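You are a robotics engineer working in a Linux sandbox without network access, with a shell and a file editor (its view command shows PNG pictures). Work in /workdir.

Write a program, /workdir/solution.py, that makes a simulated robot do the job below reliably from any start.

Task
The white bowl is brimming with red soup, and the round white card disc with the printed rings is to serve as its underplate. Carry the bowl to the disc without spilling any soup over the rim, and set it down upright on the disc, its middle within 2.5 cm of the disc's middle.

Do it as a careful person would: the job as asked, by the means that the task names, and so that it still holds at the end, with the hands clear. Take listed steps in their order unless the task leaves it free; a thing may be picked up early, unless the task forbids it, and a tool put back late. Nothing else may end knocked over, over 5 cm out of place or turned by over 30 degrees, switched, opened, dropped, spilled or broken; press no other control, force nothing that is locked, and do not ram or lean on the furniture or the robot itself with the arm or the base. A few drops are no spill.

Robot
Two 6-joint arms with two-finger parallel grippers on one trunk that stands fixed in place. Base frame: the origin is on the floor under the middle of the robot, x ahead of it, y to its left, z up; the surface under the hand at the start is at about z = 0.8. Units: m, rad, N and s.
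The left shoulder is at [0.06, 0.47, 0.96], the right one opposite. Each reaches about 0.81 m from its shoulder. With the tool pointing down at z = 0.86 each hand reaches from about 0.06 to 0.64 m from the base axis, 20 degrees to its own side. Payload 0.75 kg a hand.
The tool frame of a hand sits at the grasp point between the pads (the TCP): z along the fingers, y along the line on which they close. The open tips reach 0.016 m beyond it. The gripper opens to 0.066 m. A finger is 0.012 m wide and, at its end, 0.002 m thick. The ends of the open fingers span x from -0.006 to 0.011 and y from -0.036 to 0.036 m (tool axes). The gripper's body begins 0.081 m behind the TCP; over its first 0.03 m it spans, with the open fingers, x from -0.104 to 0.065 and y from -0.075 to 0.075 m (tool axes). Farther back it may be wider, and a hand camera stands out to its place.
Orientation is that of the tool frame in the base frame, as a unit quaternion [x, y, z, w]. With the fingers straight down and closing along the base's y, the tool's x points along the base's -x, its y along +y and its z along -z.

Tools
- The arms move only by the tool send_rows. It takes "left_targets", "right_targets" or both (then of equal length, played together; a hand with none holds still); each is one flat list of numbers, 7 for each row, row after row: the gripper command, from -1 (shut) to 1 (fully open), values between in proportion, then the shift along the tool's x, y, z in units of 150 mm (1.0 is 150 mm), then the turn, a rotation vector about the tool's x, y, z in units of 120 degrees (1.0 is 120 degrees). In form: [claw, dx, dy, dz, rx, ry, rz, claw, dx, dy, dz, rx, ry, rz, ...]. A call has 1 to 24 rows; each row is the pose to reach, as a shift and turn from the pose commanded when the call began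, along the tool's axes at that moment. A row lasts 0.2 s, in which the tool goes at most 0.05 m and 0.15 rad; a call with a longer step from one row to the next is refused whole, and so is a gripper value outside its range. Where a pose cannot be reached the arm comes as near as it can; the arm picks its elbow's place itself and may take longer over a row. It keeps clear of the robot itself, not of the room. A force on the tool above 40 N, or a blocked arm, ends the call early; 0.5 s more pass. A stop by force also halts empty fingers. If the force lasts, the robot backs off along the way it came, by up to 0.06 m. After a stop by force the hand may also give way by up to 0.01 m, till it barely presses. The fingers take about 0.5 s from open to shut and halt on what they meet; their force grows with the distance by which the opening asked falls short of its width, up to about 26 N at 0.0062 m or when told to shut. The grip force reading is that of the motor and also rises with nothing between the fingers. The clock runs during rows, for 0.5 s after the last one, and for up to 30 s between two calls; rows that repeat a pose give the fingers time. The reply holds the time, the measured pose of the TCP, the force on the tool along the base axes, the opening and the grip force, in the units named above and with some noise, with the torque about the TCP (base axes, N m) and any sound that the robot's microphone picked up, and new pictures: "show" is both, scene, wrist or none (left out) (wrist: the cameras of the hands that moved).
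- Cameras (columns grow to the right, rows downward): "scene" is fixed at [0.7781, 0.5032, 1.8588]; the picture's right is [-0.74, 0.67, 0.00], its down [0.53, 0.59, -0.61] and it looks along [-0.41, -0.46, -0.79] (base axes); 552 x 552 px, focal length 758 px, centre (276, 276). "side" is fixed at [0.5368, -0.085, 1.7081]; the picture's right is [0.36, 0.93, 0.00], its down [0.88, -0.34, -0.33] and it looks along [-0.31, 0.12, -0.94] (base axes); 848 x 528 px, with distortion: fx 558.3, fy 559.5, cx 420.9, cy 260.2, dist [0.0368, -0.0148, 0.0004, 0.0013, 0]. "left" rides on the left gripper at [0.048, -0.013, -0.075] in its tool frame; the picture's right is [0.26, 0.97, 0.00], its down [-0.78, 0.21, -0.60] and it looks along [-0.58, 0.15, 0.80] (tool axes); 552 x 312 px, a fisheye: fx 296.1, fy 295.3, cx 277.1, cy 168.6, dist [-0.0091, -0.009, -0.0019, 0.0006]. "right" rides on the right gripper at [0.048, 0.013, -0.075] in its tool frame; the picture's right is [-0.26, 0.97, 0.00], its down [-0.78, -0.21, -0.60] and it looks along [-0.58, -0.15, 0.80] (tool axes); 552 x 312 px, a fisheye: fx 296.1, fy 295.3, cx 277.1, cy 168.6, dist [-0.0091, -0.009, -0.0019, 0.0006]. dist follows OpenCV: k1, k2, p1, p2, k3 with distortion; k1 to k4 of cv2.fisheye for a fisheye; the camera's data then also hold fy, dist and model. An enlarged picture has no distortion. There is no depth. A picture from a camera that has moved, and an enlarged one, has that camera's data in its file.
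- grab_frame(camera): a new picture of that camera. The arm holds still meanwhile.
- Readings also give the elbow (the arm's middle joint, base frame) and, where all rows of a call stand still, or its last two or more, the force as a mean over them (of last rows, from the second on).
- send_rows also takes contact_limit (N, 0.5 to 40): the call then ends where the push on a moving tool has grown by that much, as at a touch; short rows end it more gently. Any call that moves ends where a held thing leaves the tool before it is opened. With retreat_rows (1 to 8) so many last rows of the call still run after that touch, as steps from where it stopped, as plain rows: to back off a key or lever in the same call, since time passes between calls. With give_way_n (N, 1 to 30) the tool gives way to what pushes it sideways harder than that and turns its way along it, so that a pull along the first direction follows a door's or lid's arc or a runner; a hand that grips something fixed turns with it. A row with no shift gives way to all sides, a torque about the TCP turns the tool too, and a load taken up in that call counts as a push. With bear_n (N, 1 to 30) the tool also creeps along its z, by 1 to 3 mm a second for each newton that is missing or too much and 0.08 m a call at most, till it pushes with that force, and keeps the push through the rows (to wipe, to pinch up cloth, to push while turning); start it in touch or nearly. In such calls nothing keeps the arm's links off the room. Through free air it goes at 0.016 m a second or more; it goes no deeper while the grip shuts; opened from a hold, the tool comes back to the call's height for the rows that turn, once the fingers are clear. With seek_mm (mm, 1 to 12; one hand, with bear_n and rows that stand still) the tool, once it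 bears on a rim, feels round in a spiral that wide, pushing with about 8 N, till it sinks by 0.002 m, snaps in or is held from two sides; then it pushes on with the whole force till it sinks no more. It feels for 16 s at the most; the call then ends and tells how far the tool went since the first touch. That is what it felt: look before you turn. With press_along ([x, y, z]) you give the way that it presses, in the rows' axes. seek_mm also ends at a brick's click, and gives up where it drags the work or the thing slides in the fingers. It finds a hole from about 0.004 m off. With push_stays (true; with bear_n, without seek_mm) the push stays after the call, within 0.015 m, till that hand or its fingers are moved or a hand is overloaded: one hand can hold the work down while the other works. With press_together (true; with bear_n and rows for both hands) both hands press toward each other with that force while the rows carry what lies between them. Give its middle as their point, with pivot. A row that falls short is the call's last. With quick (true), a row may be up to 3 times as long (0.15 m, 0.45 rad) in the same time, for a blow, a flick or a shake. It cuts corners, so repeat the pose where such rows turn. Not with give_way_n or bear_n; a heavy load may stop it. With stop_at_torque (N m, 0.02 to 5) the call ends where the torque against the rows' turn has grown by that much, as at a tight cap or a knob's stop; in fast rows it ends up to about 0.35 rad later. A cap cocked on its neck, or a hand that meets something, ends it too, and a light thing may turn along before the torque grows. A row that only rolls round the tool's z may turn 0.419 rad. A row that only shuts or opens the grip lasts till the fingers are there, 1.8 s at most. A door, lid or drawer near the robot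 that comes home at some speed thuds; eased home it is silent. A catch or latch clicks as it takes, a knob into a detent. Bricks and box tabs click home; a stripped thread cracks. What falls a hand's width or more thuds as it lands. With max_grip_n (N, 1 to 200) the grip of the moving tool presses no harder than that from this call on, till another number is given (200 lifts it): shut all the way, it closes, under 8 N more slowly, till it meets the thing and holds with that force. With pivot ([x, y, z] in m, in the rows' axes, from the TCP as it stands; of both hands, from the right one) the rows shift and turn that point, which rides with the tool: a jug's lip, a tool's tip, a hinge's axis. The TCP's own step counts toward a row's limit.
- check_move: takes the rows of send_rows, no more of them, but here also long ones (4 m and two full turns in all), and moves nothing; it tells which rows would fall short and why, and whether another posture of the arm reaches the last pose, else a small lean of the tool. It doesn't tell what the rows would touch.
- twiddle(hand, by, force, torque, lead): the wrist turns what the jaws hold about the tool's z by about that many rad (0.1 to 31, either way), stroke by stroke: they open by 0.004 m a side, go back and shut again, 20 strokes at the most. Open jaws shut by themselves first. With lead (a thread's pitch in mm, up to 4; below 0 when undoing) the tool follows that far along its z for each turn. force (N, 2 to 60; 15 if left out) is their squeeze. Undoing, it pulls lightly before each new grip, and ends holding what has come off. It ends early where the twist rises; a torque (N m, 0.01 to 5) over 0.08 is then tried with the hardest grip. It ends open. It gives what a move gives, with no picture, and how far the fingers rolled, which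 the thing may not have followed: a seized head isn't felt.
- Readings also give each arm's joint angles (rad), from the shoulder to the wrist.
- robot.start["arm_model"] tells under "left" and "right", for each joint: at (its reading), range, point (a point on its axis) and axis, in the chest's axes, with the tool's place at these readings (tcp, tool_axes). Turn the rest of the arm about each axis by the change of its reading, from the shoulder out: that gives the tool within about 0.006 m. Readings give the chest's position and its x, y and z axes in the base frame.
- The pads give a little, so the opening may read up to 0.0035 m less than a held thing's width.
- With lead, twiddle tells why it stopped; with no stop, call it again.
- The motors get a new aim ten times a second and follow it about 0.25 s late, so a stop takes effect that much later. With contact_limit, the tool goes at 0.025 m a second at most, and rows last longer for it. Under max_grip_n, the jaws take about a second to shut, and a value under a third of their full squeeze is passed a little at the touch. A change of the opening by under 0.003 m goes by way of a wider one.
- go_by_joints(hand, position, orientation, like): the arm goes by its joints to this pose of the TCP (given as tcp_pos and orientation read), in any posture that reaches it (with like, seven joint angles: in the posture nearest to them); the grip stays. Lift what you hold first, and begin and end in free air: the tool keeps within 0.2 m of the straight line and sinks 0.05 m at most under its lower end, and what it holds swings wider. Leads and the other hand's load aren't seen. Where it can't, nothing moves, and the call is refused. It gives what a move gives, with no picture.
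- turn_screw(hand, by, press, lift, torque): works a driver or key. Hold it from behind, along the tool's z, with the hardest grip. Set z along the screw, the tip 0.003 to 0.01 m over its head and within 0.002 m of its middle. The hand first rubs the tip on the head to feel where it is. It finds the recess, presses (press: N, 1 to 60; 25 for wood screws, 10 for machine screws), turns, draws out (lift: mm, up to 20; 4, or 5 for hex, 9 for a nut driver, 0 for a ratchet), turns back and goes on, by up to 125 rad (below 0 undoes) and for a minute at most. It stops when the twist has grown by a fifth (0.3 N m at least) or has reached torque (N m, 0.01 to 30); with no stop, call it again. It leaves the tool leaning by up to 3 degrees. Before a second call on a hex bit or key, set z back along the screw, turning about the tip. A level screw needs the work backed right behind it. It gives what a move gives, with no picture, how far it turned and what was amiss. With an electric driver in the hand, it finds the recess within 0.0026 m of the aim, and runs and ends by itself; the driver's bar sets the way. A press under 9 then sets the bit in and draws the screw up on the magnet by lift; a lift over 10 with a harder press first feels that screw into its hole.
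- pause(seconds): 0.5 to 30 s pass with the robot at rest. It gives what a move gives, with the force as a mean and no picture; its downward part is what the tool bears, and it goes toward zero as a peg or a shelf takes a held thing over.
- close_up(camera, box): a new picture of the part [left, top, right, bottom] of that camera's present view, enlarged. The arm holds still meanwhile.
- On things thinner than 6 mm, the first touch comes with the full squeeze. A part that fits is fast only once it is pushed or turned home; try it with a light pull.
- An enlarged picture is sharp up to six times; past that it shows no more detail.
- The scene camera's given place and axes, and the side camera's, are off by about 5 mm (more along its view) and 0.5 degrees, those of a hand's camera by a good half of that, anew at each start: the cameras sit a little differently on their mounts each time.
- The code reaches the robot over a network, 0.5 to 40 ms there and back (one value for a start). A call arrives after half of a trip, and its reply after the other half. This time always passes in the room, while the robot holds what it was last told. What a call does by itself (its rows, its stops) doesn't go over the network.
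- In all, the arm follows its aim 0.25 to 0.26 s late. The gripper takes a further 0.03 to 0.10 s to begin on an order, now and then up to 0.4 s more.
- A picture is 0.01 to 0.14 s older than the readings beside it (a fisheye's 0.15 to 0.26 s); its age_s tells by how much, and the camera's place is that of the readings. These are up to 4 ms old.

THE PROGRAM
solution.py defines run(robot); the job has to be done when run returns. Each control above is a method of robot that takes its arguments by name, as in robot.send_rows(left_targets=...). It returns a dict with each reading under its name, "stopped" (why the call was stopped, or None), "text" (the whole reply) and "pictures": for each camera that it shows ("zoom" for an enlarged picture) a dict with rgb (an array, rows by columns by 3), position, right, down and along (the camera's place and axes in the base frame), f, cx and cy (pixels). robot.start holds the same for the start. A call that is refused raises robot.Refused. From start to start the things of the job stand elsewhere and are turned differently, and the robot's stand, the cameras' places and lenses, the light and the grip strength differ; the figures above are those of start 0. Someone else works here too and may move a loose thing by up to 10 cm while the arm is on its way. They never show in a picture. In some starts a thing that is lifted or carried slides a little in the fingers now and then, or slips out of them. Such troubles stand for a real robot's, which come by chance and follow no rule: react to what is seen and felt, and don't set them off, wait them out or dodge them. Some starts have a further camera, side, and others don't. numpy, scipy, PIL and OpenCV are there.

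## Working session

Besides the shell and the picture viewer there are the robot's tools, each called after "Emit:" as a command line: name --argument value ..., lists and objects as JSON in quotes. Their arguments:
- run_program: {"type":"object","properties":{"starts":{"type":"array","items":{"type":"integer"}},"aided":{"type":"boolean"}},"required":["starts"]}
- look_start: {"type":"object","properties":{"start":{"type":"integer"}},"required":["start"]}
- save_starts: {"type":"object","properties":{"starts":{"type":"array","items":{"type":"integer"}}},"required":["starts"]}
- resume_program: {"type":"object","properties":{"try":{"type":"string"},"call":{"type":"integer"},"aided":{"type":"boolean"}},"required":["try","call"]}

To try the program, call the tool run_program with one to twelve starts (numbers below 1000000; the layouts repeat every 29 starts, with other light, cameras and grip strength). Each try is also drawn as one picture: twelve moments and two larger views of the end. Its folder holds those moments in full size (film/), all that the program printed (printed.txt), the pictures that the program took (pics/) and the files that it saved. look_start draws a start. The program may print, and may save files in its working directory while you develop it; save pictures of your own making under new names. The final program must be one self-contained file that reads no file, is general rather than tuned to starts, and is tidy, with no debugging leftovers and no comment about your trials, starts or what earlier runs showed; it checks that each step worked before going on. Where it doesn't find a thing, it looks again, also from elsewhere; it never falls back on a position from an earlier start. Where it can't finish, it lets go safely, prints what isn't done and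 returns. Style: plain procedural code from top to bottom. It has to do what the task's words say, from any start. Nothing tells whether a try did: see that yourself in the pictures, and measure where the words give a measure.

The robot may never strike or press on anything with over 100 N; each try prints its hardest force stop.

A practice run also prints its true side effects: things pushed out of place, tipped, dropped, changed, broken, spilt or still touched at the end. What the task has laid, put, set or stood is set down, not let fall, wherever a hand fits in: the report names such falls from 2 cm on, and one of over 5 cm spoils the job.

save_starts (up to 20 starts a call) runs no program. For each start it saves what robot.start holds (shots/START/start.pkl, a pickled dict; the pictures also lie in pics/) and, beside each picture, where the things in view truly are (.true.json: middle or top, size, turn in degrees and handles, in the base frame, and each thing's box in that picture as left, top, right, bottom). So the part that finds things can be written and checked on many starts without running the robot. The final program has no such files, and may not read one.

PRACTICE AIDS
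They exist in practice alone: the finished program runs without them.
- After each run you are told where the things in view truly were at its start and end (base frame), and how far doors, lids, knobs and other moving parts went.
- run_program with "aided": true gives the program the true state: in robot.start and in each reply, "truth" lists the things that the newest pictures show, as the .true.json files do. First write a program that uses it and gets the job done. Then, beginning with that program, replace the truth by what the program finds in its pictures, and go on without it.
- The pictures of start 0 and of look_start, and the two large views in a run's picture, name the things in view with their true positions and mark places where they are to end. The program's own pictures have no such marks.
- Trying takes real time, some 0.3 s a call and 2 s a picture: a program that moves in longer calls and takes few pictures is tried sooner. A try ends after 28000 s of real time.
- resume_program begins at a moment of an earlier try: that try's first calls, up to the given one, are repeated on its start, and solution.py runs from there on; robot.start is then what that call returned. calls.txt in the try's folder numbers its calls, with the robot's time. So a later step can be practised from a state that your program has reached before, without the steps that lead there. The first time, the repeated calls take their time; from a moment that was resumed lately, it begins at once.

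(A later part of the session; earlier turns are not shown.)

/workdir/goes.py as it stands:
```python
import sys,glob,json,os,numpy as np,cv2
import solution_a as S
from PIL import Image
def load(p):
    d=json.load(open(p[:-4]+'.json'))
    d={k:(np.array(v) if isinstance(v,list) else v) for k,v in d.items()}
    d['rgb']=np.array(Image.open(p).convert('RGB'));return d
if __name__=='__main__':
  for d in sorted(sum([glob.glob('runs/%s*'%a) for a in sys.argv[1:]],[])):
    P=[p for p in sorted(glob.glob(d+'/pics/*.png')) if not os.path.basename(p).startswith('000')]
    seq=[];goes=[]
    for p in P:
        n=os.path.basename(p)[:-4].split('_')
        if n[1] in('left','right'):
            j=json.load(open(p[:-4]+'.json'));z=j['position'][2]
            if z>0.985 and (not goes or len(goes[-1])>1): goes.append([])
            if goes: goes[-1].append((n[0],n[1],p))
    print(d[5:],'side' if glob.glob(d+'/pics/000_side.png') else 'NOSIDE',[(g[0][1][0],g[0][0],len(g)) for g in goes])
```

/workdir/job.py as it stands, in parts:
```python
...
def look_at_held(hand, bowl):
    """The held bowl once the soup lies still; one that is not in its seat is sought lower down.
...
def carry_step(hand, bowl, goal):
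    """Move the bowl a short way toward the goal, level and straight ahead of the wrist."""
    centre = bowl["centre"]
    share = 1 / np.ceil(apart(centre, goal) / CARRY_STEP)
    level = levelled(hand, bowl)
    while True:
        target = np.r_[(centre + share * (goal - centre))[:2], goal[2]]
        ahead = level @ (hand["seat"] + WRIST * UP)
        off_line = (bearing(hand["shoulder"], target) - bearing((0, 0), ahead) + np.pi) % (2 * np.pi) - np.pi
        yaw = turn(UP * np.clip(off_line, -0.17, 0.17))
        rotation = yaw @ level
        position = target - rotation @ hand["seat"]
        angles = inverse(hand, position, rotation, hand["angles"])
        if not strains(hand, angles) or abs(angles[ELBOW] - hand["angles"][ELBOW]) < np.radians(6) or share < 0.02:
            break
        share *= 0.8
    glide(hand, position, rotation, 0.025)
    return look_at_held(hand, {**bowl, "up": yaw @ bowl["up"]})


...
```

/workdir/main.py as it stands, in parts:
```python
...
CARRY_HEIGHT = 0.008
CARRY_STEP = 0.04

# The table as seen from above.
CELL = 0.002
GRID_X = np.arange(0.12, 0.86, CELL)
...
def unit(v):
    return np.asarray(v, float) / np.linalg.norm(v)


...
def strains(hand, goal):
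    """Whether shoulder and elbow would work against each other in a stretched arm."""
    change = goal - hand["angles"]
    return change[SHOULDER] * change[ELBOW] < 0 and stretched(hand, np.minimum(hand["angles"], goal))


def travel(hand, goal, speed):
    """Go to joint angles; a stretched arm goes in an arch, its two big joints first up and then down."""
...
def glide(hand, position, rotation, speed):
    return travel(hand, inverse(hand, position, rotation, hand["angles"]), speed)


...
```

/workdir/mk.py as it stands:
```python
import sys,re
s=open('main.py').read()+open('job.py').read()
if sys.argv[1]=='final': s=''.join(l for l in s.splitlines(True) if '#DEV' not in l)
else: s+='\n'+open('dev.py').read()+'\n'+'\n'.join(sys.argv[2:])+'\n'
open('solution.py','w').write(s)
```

View /workdir/v/pud.png

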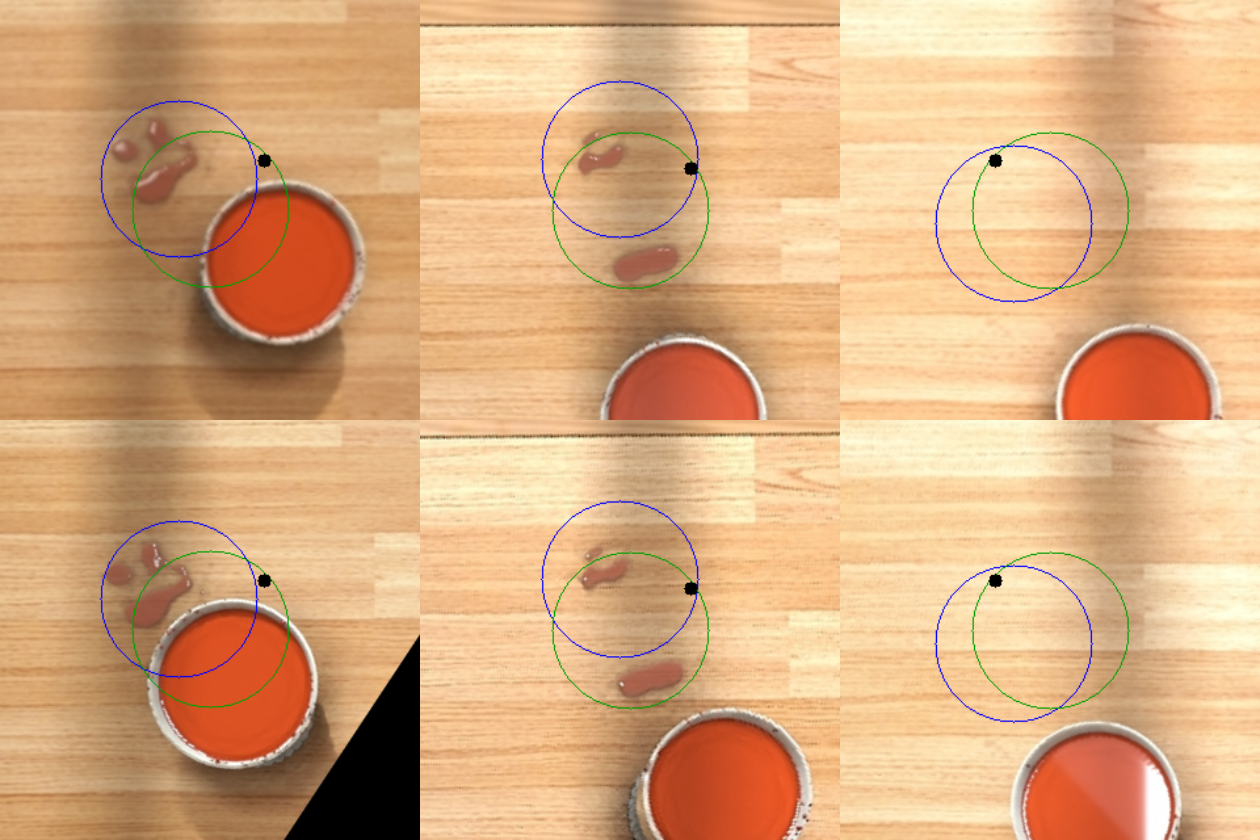

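```bash
cd /workdir && python3 - <<'EOF'
j=open('job.py').read()
j=j.replace('''    glide(hand, position, rotation, 0.025)
    return look_at_held(hand, {**bowl''','''    travel(hand, angles, ARCH_SPEED if strains(hand, angles) else CARRY_SPEED)
    return look_at_held(hand, {**bowl''')
open('job.py','w').write(j)
s=open('main.py').read()
s=s.replace('''CARRY_STEP = 0.04
''','''CARRY_STEP = 0.04
CARRY_SPEED = 0.025
ARCH_SPEED = 0.025
''')
open('main.py','w').write(s)
EOF
cat > exp.py <<'EOF'
TILT = np.radians(2.2)
WAY = [np.zeros(3)]
_step = carry_step
def carry_step(hand, bowl, goal):
    new = unit(np.r_[(goal - bowl["centre"])[:2], 0])
    if not WAY[0].any(): WAY[0] = new
    return _step(hand, bowl, goal)
_levelled = levelled
def levelled(hand, bowl):
    return _levelled(hand, {**bowl, "up": unit(bowl["up"] - TILT * WAY[0])})
_set_down = set_down
def set_down(hand, bowl, floor):
    WAY[0] = np.zeros(3)
    return _set_down(hand, bowl, floor)
EOF
python3 mk.py dev "$(cat exp.py)" "CARRY_SPEED = 0.025" && python3 -c "import ast;ast.parse(open('solution.py').read())" && tail -3 solution.py
```

```text
    WAY[0] = np.zeros(3)
    return _set_down(hand, bowl, floor)
CARRY_SPEED = 0.025
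```

Emit:
run_program --starts '[65,67,70,74,75,77,82,145,153,220]' --aided true

```text
start 65: the program ran to its end; ended at 109 s after 104 calls; force stops 0; side effects: none; picture: runs/050_start65/film.png
truly, at the start (base frame, m): bead bowl middle [0.407, -0.082, 0.826], turned 46.0 degrees; braiding disc middle [0.453, 0.121, 0.801], turned -49.0 degrees; gift box lid middle [0.545, 0.355, 0.824], turned -86.0 degrees; gift box middle [0.545, 0.355, 0.815], turned -86.0 degrees; dip dish middle [0.655, 0.3, 0.815], turned -90.0 degrees
truly, at the end (base frame, m): bead bowl middle [0.453, 0.113, 0.827], turned 55.0 degrees; braiding disc middle [0.455, 0.119, 0.801], turned -49.0 degrees; spray bottle middle [0.305, 0.625, 0.935], turned 180.0 degrees; gift box lid middle [0.545, 0.355, 0.824], turned -86.0 degrees; sponge middle [0.415, 0.625, 0.816]; chasing hammer middle [0.273, -0.697, 0.812], turned 88.0 degrees; steel bench block middle [0.545, -0.47, 0.81], turned -85.0 degrees; gift box middle [0.545, 0.355, 0.815], turned -86.0 degrees; order card middle [0.385, -0.635, 0.8], turned -87.0 degrees; rubber stamp middle [0.54, -0.58, 0.839], turned -10.0 degrees; silver bangle middle [0.545, 0.53, 0.804], turned -90.0 degrees; resin pendant middle [0.613, 0.473, 0.803], turned -30.0 degrees; copper blank middle [0.615, -0.475, 0.801], turned -90.0 degrees; silver ring middle [0.615, 0.53, 0.803], turned -90.0 degrees; copper wire reel middle [0.64, 0.385, 0.81], turned -90.0 degrees; leather tag middle [0.662, -0.424, 0.801], turned -96.0 degrees
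truly, parts that move: spray bottle trigger turns from 0 (shut) to 20 (open) degrees: -0 at the start, -0 to -0 on the way, -0 at the end; tweezer leg turns from 0 (shut) to 8 (open) degrees: -0 at the start, -0 to -0 on the way, -0 at the end; dark bracelet last link turns from 0 (shut) to 100 (open) degrees: -0 at the start, -0 to -0 on the way, -0 at the end; eye pin bag zip turns from 0 (shut) to 80 (open) degrees: -0 at the start, -0 to -0 on the way, -0 at the end; head pin bag zip turns from 0 (shut) to 80 (open) degrees: -0 at the start, -0 to -0 on the way, -0 at the end
The bowl stands on the disc, about 8 mm from its middle.

start 67: the program ran to its end; ended at 109 s after 102 calls; force stops 0; side effects: none; picture: runs/050_start67/film.png
truly, at the start (base frame, m): bead bowl middle [0.344, 0.009, 0.826], turned 161.0 degrees; braiding disc middle [0.545, 0.172, 0.801], turned -134.0 degrees; gift box lid middle [0.545, 0.355, 0.824], turned -86.0 degrees; spray bottle trigger middle [0.342, 0.625, 1.025], turned to -0.0 degrees (shut 0.0, open 20.0); gift box middle [0.545, 0.355, 0.815], turned -86.0 degrees; spray bottle middle [0.305, 0.625, 0.935], turned 180.0 degrees; dip dish middle [0.655, 0.3, 0.815], turned -90.0 degrees; copper wire reel middle [0.64, 0.385, 0.81], turned -90.0 degrees
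truly, at the end (base frame, m): bead bowl middle [0.544, 0.17, 0.827], turned -177.0 degrees; braiding disc middle [0.546, 0.171, 0.801], turned -134.0 degrees; spray bottle trigger middle [0.342, 0.625, 1.025], turned to -0.0 degrees (shut 0.0, open 20.0); spray bottle middle [0.305, 0.625, 0.935], turned 180.0 degrees; gift box lid middle [0.545, 0.355, 0.824], turned -86.0 degrees; sponge middle [0.415, 0.625, 0.816]; chasing hammer middle [0.273, -0.697, 0.812], turned 88.0 degrees; steel bench block middle [0.545, -0.47, 0.81], turned -85.0 degrees; gift box middle [0.545, 0.355, 0.815], turned -86.0 degrees; order card middle [0.385, -0.635, 0.8], turned -87.0 degrees; rubber stamp middle [0.54, -0.58, 0.839], turned -10.0 degrees; silver bangle middle [0.545, 0.53, 0.804], turned -90.0 degrees; measuring jug middle [0.335, 0.77, 0.872], turned 110.0 degrees; resin pendant middle [0.613, 0.473, 0.803], turned -30.0 degrees; copper blank middle [0.615, -0.475, 0.801], turned -90.0 degrees; silver ring middle [0.615, 0.53, 0.803], turned -90.0 degrees
truly, parts that move: spray bottle trigger turns from 0 (shut) to 20 (open) degrees: -0 at the start, -0 to -0 on the way, -0 at the end; tweezer leg turns from 0 (shut) to 8 (open) degrees: -0 at the start, -0 to -0 on the way, -0 at the end; dark bracelet last link turns from 0 (shut) to 100 (open) degrees: -0 at the start, -0 to -0 on the way, -0 at the end; head pin bag zip turns from 0 (shut) to 80 (open) degrees: -0 at the start, -0 to -0 on the way, -0 at the end; amber bracelet second link turns from 0 (shut) to 100 (open) degrees: -0 at the start, -0 to -0 on the way, -0 at the end; dark bracelet fourth link turns from 0 (shut) to 100 (open) degrees: -0 at the start, -0 to -0 on the way, -0 at the end; amber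 bracelet first link turns from 0 (shut) to 100 (open) degrees: -0 at the start, -0 to -0 on the way, -0 at the end
The bowl stands on the disc, about 2 mm from its middle.

start 70: the program ran to its end; ended at 109 s after 102 calls; force stops 0; side effects: none; picture: runs/050_start70/film.png
truly, at the start (base frame, m): bead bowl middle [0.38, 0.018, 0.826], turned -172.0 degrees; braiding disc middle [0.59, 0.157, 0.801], turned 36.0 degrees; gift box lid middle [0.545, 0.355, 0.824], turned -86.0 degrees; gift box middle [0.545, 0.355, 0.815], turned -86.0 degrees; spray bottle trigger middle [0.342, 0.625, 1.025], turned to -0.0 degrees (shut 0.0, open 20.0); spray bottle middle [0.305, 0.625, 0.935], turned 180.0 degrees; dip dish middle [0.655, 0.3, 0.815], turned -90.0 degrees; copper wire reel middle [0.64, 0.385, 0.81], turned -90.0 degrees
truly, at the end (base frame, m): bead bowl middle [0.586, 0.151, 0.827], turned -147.0 degrees; braiding disc middle [0.592, 0.155, 0.801], turned 36.0 degrees; spray bottle trigger middle [0.342, 0.625, 1.025], turned to -0.0 degrees (shut 0.0, open 20.0); spray bottle middle [0.305, 0.625, 0.935], turned 180.0 degrees; gift box lid middle [0.545, 0.355, 0.824], turned -86.0 degrees; sponge middle [0.415, 0.625, 0.816]; chasing hammer middle [0.273, -0.697, 0.812], turned 88.0 degrees; steel bench block middle [0.545, -0.47, 0.81], turned -85.0 degrees; order card middle [0.385, -0.635, 0.8], turned -87.0 degrees; gift box middle [0.545, 0.355, 0.815], turned -86.0 degrees; rubber stamp middle [0.54, -0.58, 0.839], turned -10.0 degrees; silver bangle middle [0.545, 0.53, 0.804], turned -90.0 degrees; measuring jug middle [0.335, 0.77, 0.872], turned 110.0 degrees; resin pendant middle [0.613, 0.473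, 0.803], turned -30.0 degrees; copper blank middle [0.615, -0.475, 0.801], turned -90.0 degrees; silver ring middle [0.615, 0.53, 0.803], turned -90.0 degrees
truly, parts that move: spray bottle trigger turns from 0 (shut) to 20 (open) degrees: -0 at the start, -0 to -0 on the way, -0 at the end; tweezer leg turns from 0 (shut) to 8 (open) degrees: -0 at the start, -0 to -0 on the way, -0 at the end; head pin bag zip turns from 0 (shut) to 80 (open) degrees: -0 at the start, -0 to -0 on the way, -0 at the end; earring hook turns from 0 (shut) to 80 (open) degrees: 0 at the start, 0 to 0 on the way, 0 at the end; amber bracelet first link turns from 0 (shut) to 100 (open) degrees: -0 at the start, -0 to -0 on the way, -0 at the end; amber bracelet second link turns from 0 (shut) to 100 (open) degrees: -0 at the start, -0 to -0 on the way, -0 at the end
The bowl stands on the disc, about 6 mm from its middle.

start 74: the program ran to its end; ended at 239 s after 201 calls; force stops 0; side effects: none; picture: runs/050_start74/film.png
truly, at the start (base frame, m): bead bowl middle [0.487, -0.023, 0.826], turned -26.0 degrees; braiding disc middle [0.542, 0.008, 0.801], turned -177.0 degrees; steel bench block middle [0.595, -0.52, 0.81], turned -85.0 degrees; crimp bead packet middle [0.745, -0.096, 0.802], turned -90.0 degrees; eye pin bag middle [0.768, -0.158, 0.801], turned -90.0 degrees
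truly, at the end (base frame, m): bead bowl middle [0.532, -0.012, 0.827], turned -26.0 degrees; braiding disc middle [0.542, -0.008, 0.801], turned 177.0 degrees; spray bottle trigger middle [0.392, 0.575, 1.025], turned to -0.0 degrees (shut 0.0, open 20.0); spray bottle middle [0.355, 0.575, 0.935], turned -180.0 degrees; sponge middle [0.465, 0.575, 0.816]; measuring jug middle [0.385, 0.72, 0.872], turned 110.0 degrees; chasing hammer middle [0.323, -0.747, 0.812], turned 88.0 degrees; gift box lid middle [0.595, 0.305, 0.824], turned -86.0 degrees; silver bangle middle [0.595, 0.48, 0.804], turned -90.0 degrees; steel bench block middle [0.595, -0.52, 0.81], turned -85.0 degrees; order card middle [0.435, -0.685, 0.8], turned -87.0 degrees; gift box middle [0.595, 0.305, 0.815], turned -86.0 degrees
truly, parts that move: spray bottle trigger turns from 0 (shut) to 20 (open) degrees: -0 at the start, -0 to -0 on the way, -0 at the end; tweezer leg turns from 0 (shut) to 8 (open) degrees: -0 at the start, -0 to -0 on the way, -0 at the end; head pin bag zip turns from 0 (shut) to 80 (open) degrees: -0 at the start, -0 to -0 on the way, -0 at the end; dark bracelet last link turns from 0 (shut) to 100 (open) degrees: -0 at the start, -0 to -0 on the way, -0 at the end
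The bowl stands on the disc, about 15 mm from its middle.

start 75: the program ran to its end; ended at 212 s after 181 calls; force stops 0; side effects: none; picture: runs/050_start75/film.png
truly, at the start (base frame, m): bead bowl middle [0.518, -0.089, 0.826], turned -76.0 degrees; braiding disc middle [0.629, 0.045, 0.801], turned -89.0 degrees
truly, at the end (base frame, m): bead bowl middle [0.622, 0.046, 0.827], turned -52.0 degrees; braiding disc middle [0.633, 0.041, 0.801], turned -88.0 degrees; spray bottle trigger middle [0.392, 0.575, 1.025], turned to -0.0 degrees (shut 0.0, open 20.0); spray bottle middle [0.355, 0.575, 0.935], turned 180.0 degrees; sponge middle [0.465, 0.575, 0.816]; measuring jug middle [0.385, 0.72, 0.872], turned 110.0 degrees; chasing hammer middle [0.323, -0.747, 0.812], turned 88.0 degrees; gift box lid middle [0.595, 0.305, 0.824], turned -86.0 degrees; silver bangle middle [0.595, 0.48, 0.804], turned -90.0 degrees; steel bench block middle [0.595, -0.52, 0.81], turned -85.0 degrees; gift box middle [0.595, 0.305, 0.815], turned -86.0 degrees; order card middle [0.435, -0.685, 0.8], turned -87.0 degrees; resin pendant middle [0.663, 0.423, 0.803], turned -30.0 degrees
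truly, parts that move: spray bottle trigger turns from 0 (shut) to 20 (open) degrees: -0 at the start, -0 to -0 on the way, -0 at the end; eye pin bag zip turns from 0 (shut) to 80 (open) degrees: -0 at the start, -0 to -0 on the way, -0 at the end; dark bracelet last link turns from 0 (shut) to 100 (open) degrees: -0 at the start, -0 to -0 on the way, -0 at the end; earring hook turns from 0 (shut) to 80 (open) degrees: 0 at the start, 0 to 0 on the way, 0 at the end; dark bracelet tenth link turns from 0 (shut) to 100 (open) degrees: -0 at the start, -0 to -0 on the way, -0 at the end; tweezer leg turns from 0 (shut) to 8 (open) degrees: -0 at the start, -0 to -0 on the way, -0 at the end; head pin bag zip turns from 0 (shut) to 80 (open) degrees: -0 at the start, -0 to -0 on the way, -0 at the end; curing lamp key slides from 0 (shut) to 2 (open) mm: -0 at the start, -0 to -0 on the way, -0 at the end
The bowl stands on the disc, about 7 mm from its middle.

start 77: the program ran to its end; ended at 194 s after 178 calls; force stops 0; side effects: none; picture: runs/050_start77/film.png
truly, at the start (base frame, m): bead bowl middle [0.322, -0.203, 0.826], turned -87.0 degrees; braiding disc middle [0.502, 0.033, 0.801], turned -71.0 degrees; gift box lid middle [0.545, 0.305, 0.824], turned -86.0 degrees; gift box middle [0.545, 0.305, 0.815], turned -86.0 degrees; dip dish middle [0.655, 0.25, 0.815], turned -90.0 degrees; copper wire reel middle [0.64, 0.335, 0.81], turned -90.0 degrees; tweezers middle [0.712, 0.107, 0.803], turned -90.0 degrees; crimp tube packet middle [0.703, -0.018, 0.804], turned -90.0 degrees; tweezer leg middle [0.723, 0.109, 0.803], turned to -0.0 degrees (shut 0.0, open 8.0); crimp bead packet middle [0.695, -0.096, 0.802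], turned -90.0 degrees; head pin bag middle [0.731, 0.055, 0.803], turned -90.0 degrees; steel bench block middle [0.545, -0.52, 0.81], turned -85.0 degrees; eye pin bag middle [0.718, -0.158, 0.801], turned -90.0 degrees
truly, at the end (base frame, m): bead bowl middle [0.501, 0.029, 0.827], turned -67.0 degrees; braiding disc middle [0.504, 0.031, 0.801], turned -71.0 degrees; sponge middle [0.415, 0.575, 0.816]; gift box lid middle [0.545, 0.305, 0.824], turned -86.0 degrees; silver bangle middle [0.545, 0.48, 0.804], turned -90.0 degrees; steel bench block middle [0.545, -0.52, 0.81], turned -85.0 degrees; gift box middle [0.545, 0.305, 0.815], turned -86.0 degrees; chasing hammer middle [0.273, -0.747, 0.812], turned 88.0 degrees; order card middle [0.385, -0.685, 0.8], turned -87.0 degrees; rubber stamp middle [0.54, -0.63, 0.839], turned -10.0 degrees; resin pendant middle [0.613, 0.423, 0.803], turned -30.0 degrees; silver ring middle [0.615, 0.48, 0.803], turned -90.0 degrees; copper blank middle [0.615, -0.525, 0.801], turned -90.0 degrees; copper wire reel middle [0.64, 0.335, 0.81], turned -90.0 degrees
truly, parts that move: tweezer leg turns from 0 (shut) to 8 (open) degrees: -0 at the start, -0 to -0 on the way, -0 at the end; eye pin bag zip turns from 0 (shut) to 80 (open) degrees: -0 at the start, -0 to -0 on the way, -0 at the end; earring hook turns from 0 (shut) to 80 (open) degrees: 0 at the start, 0 to 0 on the way, 0 at the end; dark bracelet last link turns from 0 (shut) to 100 (open) degrees: -0 at the start, -0 to -0 on the way, -0 at the end; head pin bag zip turns from 0 (shut) to 80 (open) degrees: -0 at the start, -0 to -0 on the way, -0 at the end
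The bowl stands on the disc, about 6 mm from its middle.

start 82: the program ran to its end; ended at 96 s after 87 calls; force stops 0; side effects: none; picture: runs/050_start82/film.png
truly, at the start (base frame, m): bead bowl middle [0.435, 0.026, 0.826], turned -68.0 degrees; braiding disc middle [0.546, 0.17, 0.801], turned 36.0 degrees; gift box lid middle [0.545, 0.405, 0.824], turned -86.0 degrees; gift box middle [0.545, 0.405, 0.815], turned -86.0 degrees; dip dish middle [0.655, 0.35, 0.815], turned -90.0 degrees; copper wire reel middle [0.64, 0.435, 0.81], turned -90.0 degrees; resin pendant middle [0.613, 0.523, 0.803], turned -30.0 degrees; silver bangle middle [0.545, 0.58, 0.804], turned -90.0 degrees; spray bottle middle [0.305, 0.675, 0.935], turned -180.0 degrees; tweezers middle [0.712, 0.207, 0.803], turned -90.0 degrees; tweezer leg middle [0.723, 0.209, 0.803], turned to -0.0 degrees (shut 0.0, open 8.0); sponge middle [0.415, 0.675, 0.816]; head pin middle [0.715, 0.157, 0.803], turned -90.0 degrees; head pin bag middle [0.731, 0.155, 0.803], turned -90.0 degrees; crimp tube packet middle [0.703, 0.082, 0.804], turned -90.0 degrees; amber bracelet first link middle [0.78, 0.21, 0.801], turned to -0.0 degrees (shut 0.0, open 100.0)
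truly, at the end (base frame, m): bead bowl middle [0.546, 0.167, 0.827], turned -48.0 degrees; braiding disc middle [0.548, 0.17, 0.801], turned 36.0 degrees; spray bottle middle [0.305, 0.675, 0.935], turned -180.0 degrees; chasing hammer middle [0.273, -0.647, 0.812], turned 88.0 degrees; order card middle [0.385, -0.585, 0.8], turned -87.0 degrees; gift box lid middle [0.545, 0.405, 0.824], turned -86.0 degrees; rubber stamp middle [0.54, -0.53, 0.839], turned -10.0 degrees; steel bench block middle [0.545, -0.42, 0.81], turned -85.0 degrees; gift box middle [0.545, 0.405, 0.815], turned -86.0 degrees; sponge middle [0.415, 0.675, 0.816]; silver bangle middle [0.545, 0.58, 0.804], turned -90.0 degrees; copper blank middle [0.615, -0.425, 0.801], turned -90.0 degrees; resin pendant middle [0.613, 0.523, 0.803], turned -30.0 degrees; copper wire reel middle [0.64, 0.435, 0.81], turned -90.0 degrees; silver ring middle [0.615, 0.58, 0.803], turned -90.0 degrees; dip dish middle [0.655, 0.35, 0.815], turned -90.0 degrees
truly, parts that move: tweezer leg turns from 0 (shut) to 8 (open) degrees: -0 at the start, -0 to -0 on the way, -0 at the end; amber bracelet first link turns from 0 (shut) to 100 (open) degrees: -0 at the start, -0 to -0 on the way, -0 at the end; dark bracelet last link turns from 0 (shut) to 100 (open) degrees: -0 at the start, -0 to -0 on the way, -0 at the end; eye pin bag zip turns from 0 (shut) to 80 (open) degrees: -0 at the start, -0 to -0 on the way, -0 at the end; head pin bag zip turns from 0 (shut) to 80 (open) degrees: -0 at the start, -0 to -0 on the way, -0 at the end
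The bowl stands on the disc, about 5 mm from its middle.

start 145: the program ran to its end; ended at 111 s after 101 calls; force stops 0; side effects: none; picture: runs/050_start145/film.png
truly, at the start (base frame, m): bead bowl middle [0.27, -0.028, 0.826], turned 170.0 degrees; braiding disc middle [0.518, 0.04, 0.801], turned 155.0 degrees; gift box lid middle [0.545, 0.355, 0.824], turned -86.0 degrees; gift box middle [0.545, 0.355, 0.815], turned -86.0 degrees; dip dish middle [0.655, 0.3, 0.815], turned -90.0 degrees
truly, at the end (base frame, m): bead bowl middle [0.518, 0.041, 0.827], turned -169.0 degrees; braiding disc middle [0.52, 0.039, 0.801], turned 155.0 degrees; spray bottle trigger middle [0.342, 0.625, 1.025], turned to -0.0 degrees (shut 0.0, open 20.0); spray bottle middle [0.305, 0.625, 0.935], turned -180.0 degrees; gift box lid middle [0.545, 0.355, 0.824], turned -86.0 degrees; sponge middle [0.415, 0.625, 0.816]; chasing hammer middle [0.273, -0.697, 0.812], turned 88.0 degrees; steel bench block middle [0.545, -0.47, 0.81], turned -85.0 degrees; gift box middle [0.545, 0.355, 0.815], turned -86.0 degrees; order card middle [0.385, -0.635, 0.8], turned -87.0 degrees; rubber stamp middle [0.54, -0.58, 0.839], turned -10.0 degrees; silver bangle middle [0.545, 0.53, 0.804], turned -90.0 degrees; measuring jug middle [0.335, 0.77, 0.872], turned 110.0 degrees; resin pendant middle [0.613, 0.473, 0.803], turned -30.0 degrees; copper blank middle [0.615, -0.475, 0.801], turned -90.0 degrees; copper wire reel middle [0.64, 0.385, 0.81], turned -90.0 degrees
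truly, parts that move: spray bottle trigger turns from 0 (shut) to 20 (open) degrees: -0 at the start, -0 to -0 on the way, -0 at the end; tweezer leg turns from 0 (shut) to 8 (open) degrees: -0 at the start, -0 to -0 on the way, -0 at the end; head pin bag zip turns from 0 (shut) to 80 (open) degrees: -0 at the start, -0 to -0 on the way, -0 at the end; dark bracelet last link turns from 0 (shut) to 100 (open) degrees: -0 at the start, -0 to -0 on the way, -0 at the end
The bowl stands on the disc, about 3 mm from its middle.

start 153: the program ran to its end; ended at 251 s after 226 calls; force stops 0; side effects: spilled 4 ml or g; spilled 4 ml, and the words allow no drop; something was spilt; picture: runs/050_start153/film.png
truly, at the start (base frame, m): bead bowl middle [0.449, -0.158, 0.826], turned -83.0 degrees; braiding disc middle [0.504, 0.073, 0.801], turned 33.0 degrees; gift box lid middle [0.545, 0.405, 0.824], turned -86.0 degrees; gift box middle [0.545, 0.405, 0.815], turned -86.0 degrees; crimp tube packet middle [0.703, 0.082, 0.804], turned -90.0 degrees; crimp bead packet middle [0.695, 0.004, 0.802], turned -90.0 degrees; dip dish middle [0.655, 0.35, 0.815], turned -90.0 degrees; head pin bag middle [0.731, 0.155, 0.803], turned -90.0 degrees; drop earring middle [0.72, 0.029, 0.806], turned -90.0 degrees; tweezers middle [0.712, 0.207, 0.803], turned -90.0 degrees; tweezer leg middle [0.723, 0.209, 0.803], turned to -0.0 degrees (shut 0.0, open 8.0)
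truly, at the end (base frame, m): bead bowl middle [0.5, 0.067, 0.827], turned -106.0 degrees; braiding disc middle [0.506, 0.071, 0.801], turned 33.0 degrees; spray bottle middle [0.305, 0.675, 0.935], turned 180.0 degrees; chasing hammer middle [0.273, -0.647, 0.812], turned 88.0 degrees; order card middle [0.385, -0.585, 0.8], turned -87.0 degrees; gift box lid middle [0.545, 0.405, 0.824], turned -86.0 degrees; rubber stamp middle [0.54, -0.53, 0.839], turned -10.0 degrees; gift box middle [0.545, 0.405, 0.815], turned -86.0 degrees; steel bench block middle [0.545, -0.42, 0.81], turned -85.0 degrees; sponge middle [0.415, 0.675, 0.816]; silver bangle middle [0.545, 0.58, 0.804], turned -90.0 degrees; copper blank middle [0.615, -0.425, 0.801], turned -90.0 degrees; resin pendant middle [0.613, 0.523, 0.803], turned -30.0 degrees; copper wire reel middle [0.64, 0.435, 0.81], turned -90.0 degrees; silver ring middle [0.615, 0.58, 0.803], turned -90.0 degrees; dip dish middle [0.655, 0.35, 0.815], turned -90.0 degrees
truly, parts that move: tweezer leg turns from 0 (shut) to 8 (open) degrees: -0 at the start, -0 to -0 on the way, -0 at the end; eye pin bag zip turns from 0 (shut) to 80 (open) degrees: -0 at the start, -0 to -0 on the way, -0 at the end; green bag zip turns from 0 (shut) to 80 (open) degrees: -0 at the start, -0 to -0 on the way, -0 at the end; dark bracelet last link turns from 0 (shut) to 100 (open) degrees: -0 at the start, -0 to -0 on the way, -0 at the end; earring hook turns from 0 (shut) to 80 (open) degrees: 0 at the start, 0 to 0 on the way, 0 at the end
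The bowl stands on the disc, about 7 mm from its middle.

start 220: the program ran to its end; ended at 228 s after 193 calls; force stops 0; side effects: none; picture: runs/050_start220/film.png
truly, at the start (base frame, m): bead bowl middle [0.518, -0.089, 0.826], turned -76.0 degrees; braiding disc middle [0.629, 0.045, 0.801], turned -89.0 degrees; gift box lid middle [0.595, 0.305, 0.824], turned -86.0 degrees; gift box middle [0.595, 0.305, 0.815], turned -86.0 degrees; spray bottle trigger middle [0.392, 0.575, 1.025], turned to -0.0 degrees (shut 0.0, open 20.0)
truly, at the end (base frame, m): bead bowl middle [0.621, 0.051, 0.827], turned -53.0 degrees; braiding disc middle [0.627, 0.043, 0.801], turned -88.0 degrees; spray bottle trigger middle [0.392, 0.575, 1.025], turned to -0.0 degrees (shut 0.0, open 20.0); spray bottle middle [0.355, 0.575, 0.935], turned 180.0 degrees; sponge middle [0.465, 0.575, 0.816]; measuring jug middle [0.385, 0.72, 0.872], turned 110.0 degrees; chasing hammer middle [0.323, -0.747, 0.812], turned 88.0 degrees; gift box lid middle [0.595, 0.305, 0.824], turned -86.0 degrees; silver bangle middle [0.595, 0.48, 0.804], turned -90.0 degrees; steel bench block middle [0.595, -0.52, 0.81], turned -85.0 degrees; gift box middle [0.595, 0.305, 0.815], turned -86.0 degrees; order card middle [0.435, -0.685, 0.8], turned -87.0 degrees; resin pendant middle [0.663, 0.423, 0.803], turned -30.0 degrees
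truly, parts that move: spray bottle trigger turns from 0 (shut) to 20 (open) degrees: -0 at the start, -0 to -0 on the way, -0 at the end; dark bracelet last link turns from 0 (shut) to 100 (open) degrees: -0 at the start, -0 to -0 on the way, -0 at the end; earring hook turns from 0 (shut) to 80 (open) degrees: 0 at the start, 0 to 0 on the way, 0 at the end; dark bracelet tenth link turns from 0 (shut) to 100 (open) degrees: -0 at the start, -0 to -0 on the way, -0 at the end; dark bracelet ninth link turns from 0 (shut) to 100 (open) degrees: -0 at the start, -0 to -0 on the way, -0 at the end; eye pin bag zip turns from 0 (shut) to 80 (open) degrees: -0 at the start, -0 to -0 on the way, -0 at the end; tweezer leg turns from 0 (shut) to 8 (open) degrees: -0 at the start, -0 to -0 on the way, -0 at the end; dark bracelet fifth link turns from 0 (shut) to 100 (open) degrees: -0 at the start, -0 to -0 on the way, -0 at the end
The bowl stands on the disc, about 10 mm from its middle.
```

```bash
cd /workdir && for d in runs/050_*; do echo $d $(grep -c "GRIP GAVE" $d/log.txt); done | tr '\n' ';'; echo; grep -B3 -A1 "GRIP GAVE" runs/050_start153/log.txt | grep -v ^look | cut -c1-190; grep "^carry" runs/050_start145/log.txt | cut -c1-190; python3 seat3.py 050_start65 050_start67 050_start70 050_start74 050_start75 050_start77 050_start82 050_start145 050_start220 | tr -d '\n' | sed 's/050_/\n/g' | cut -c1-200
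```

```text
runs/050_start145 0;runs/050_start153 2;runs/050_start220 0;runs/050_start65 0;runs/050_start67 0;runs/050_start70 0;runs/050_start74 2;runs/050_start75 0;runs/050_start77 0;runs/050_start82 0;
carry r t65 z853.6 el102 lag [ 0. -0.6 0.1] F16 op4.5/33 | n 40 38 tilt [1. 0.6] c [-8.1 48.5 25. ] [ 1.8 18.1] at [435 -99 842] | [428 -83 827] 2 -101.0
GRIP GAVE
lower r t68 z850.8 el102 lag [ 0.3 0.1 -0.8] F4 op4.1/33 | n 41 42 tilt [ 0.7 -0.9] c [-7.3 50.3 24.5] [ 3. 16.9] at [435 -96 841] | [427 -81 826] 0 -101.0
--
refits [None, (41, 35), None]
carry r t142 z852.5 el92 lag [ 0.1 0. -0.6] F12 op4.5/33 | n 41 35 tilt [ 1. -1.3] c [-5.9 50.9 27.5] [ 3. 17.2] at [426 -29 841] | [418 -16 826] 1 -118.0
GRIP GAVE
lower r t145 z852.4 el92 lag [0.4 0.2 0.4] F6 op4.5/33 | n 41 33 tilt [ 1.1 -2. ] c [-5.6 50.9 26.8] [ 3.5 16.3] at [424 -28 841] | [416 -15 826] 1 -118.0
carry l t54 z849.2 el98 lag [ 0. -0.2 -0.6] F18 op4.2/33 | n 32 46 tilt [ 1.4 -0.3] c [ 0.2 -54.6 7.1] [ -0.5 -16.4] at [308 -10 856] | [305 -13 834] 1 174.0
carry l t59 z848.6 el96 lag [ 0.2 -0.5 -0.5] F18 op4.2/33 | n 31 46 tilt [ 1.9 -0.3] c [ 0.1 -54.7 7. ] [ -0.5 -16.5] at [342 0 856] | [339 -2 834] 2 177.0
carry l t63 z850.3 el93 lag [ 0.3 -0.5 -0.4] F19 op4.2/33 | n 25 45 tilt [2. 0.4] c [ 0.1 -54.5 7.1] [ -0.7 -16.4] at [379 9 858] | [377 7 837] 2 -179.0
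carry l t67 z846.7 el89 lag [ 0. -0.6 -0.2] F16 op4.2/33 | n 32 41 tilt [1.5 0.2] c [ 0.3 -54.6 7. ] [ -0.7 -16.6] at [414 17 855] | [412 16 833] 1 -175.0
carry l t72 z848.8 el84 lag [ 0.2 -0.9 -0. ] F21 op4.2/33 | n 27 42 tilt [1.8 0.6] c [ -0.3 -54.4 7.2] [ -1. -16.4] at [450 27 857] | [448 24 835] 2 -172.0
carry l t76 z848.4 el78 lag [-0. -0.5 -0.3] F22 op3.5/34 | n 33 28 tilt [-1.4 1.4] c [ -0. -54.8 9.9] [ -3.3 -16. ] at [486 33 854] | [484 31 833] 2 -168.0
carry l t81 z851.0 el71 lag [-0. -0.5 -0.2] F20 op3.5/32 | n 33 27 tilt [0.9 0.8] c [ -0.8 -54.5 9.7] [ -4.1 -15.7] at [521 44 857] | [519 41 835] 0 -169.0

start145    l009: -1 -1 -2!7@023 -2 -1 -1 3 5 7 6 9 5 7 4 7 1 -1 -2 -2 -1 -1
start220    r009: 0 -0 1 1 3 7 5 8 9 4 1 1 0 -0    l089:    r095:    l100: -1 0 -1 1 2 3 5 6 8 4 8 7 2 4 13 7 6 5 5 1 1 1 1
start65    l010: -0 0 1 1 1 2 2 4 7 6 10 9 10 9 9 8 7 4 3 3 2 3
start67    l009: 0 -1 -1 -0 0 0 2 6 10 10 10 8 7 9 7 4 2 1 1 0 1
start70    l009: -0 2 1 1 1 4 5 8 7 7 1!5@062 6 7 9 7 8 3 2 2 2 2
start74    l009: -1 -2 -2 -2 -1 1 1!4@044 3 0!9@051 ?    l068: -0 -2 -3 -2 -2 -2 -1 2 4 6 -1!9@119 -2 -2 -1    r141: 1 4 4 4 4 4 4 6 16 16 ? 8 8 8 5 4 4 3 3 3 3 2
start75    r009: -0 -0 1 1 4 7 4 6 9 2 1 1 1 0    l089: -1 -1 0 1 2 5 8 4 8 6 5 7 9 3 13 13 12 1 1 1 1
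start77    r008: -1 -1 -1 0 3 7 7 5 7 3!4@060 3 2 2 7 6 7 0 -1 -1 -1 -1    l114: 0 2 2 2 3 3 5 7 10 4 7 6 4 2 2 2 3
start82    l009: -1 -2 -0 1 3 5 7 10 9 8 3 9 8 2 2 2 3
```

```bash
cd /workdir && python3 mk.py dev "$(cat exp.py)" "CARRY_SPEED = 0.011" && tail -1 solution.py
```

```text
CARRY_SPEED = 0.011
```

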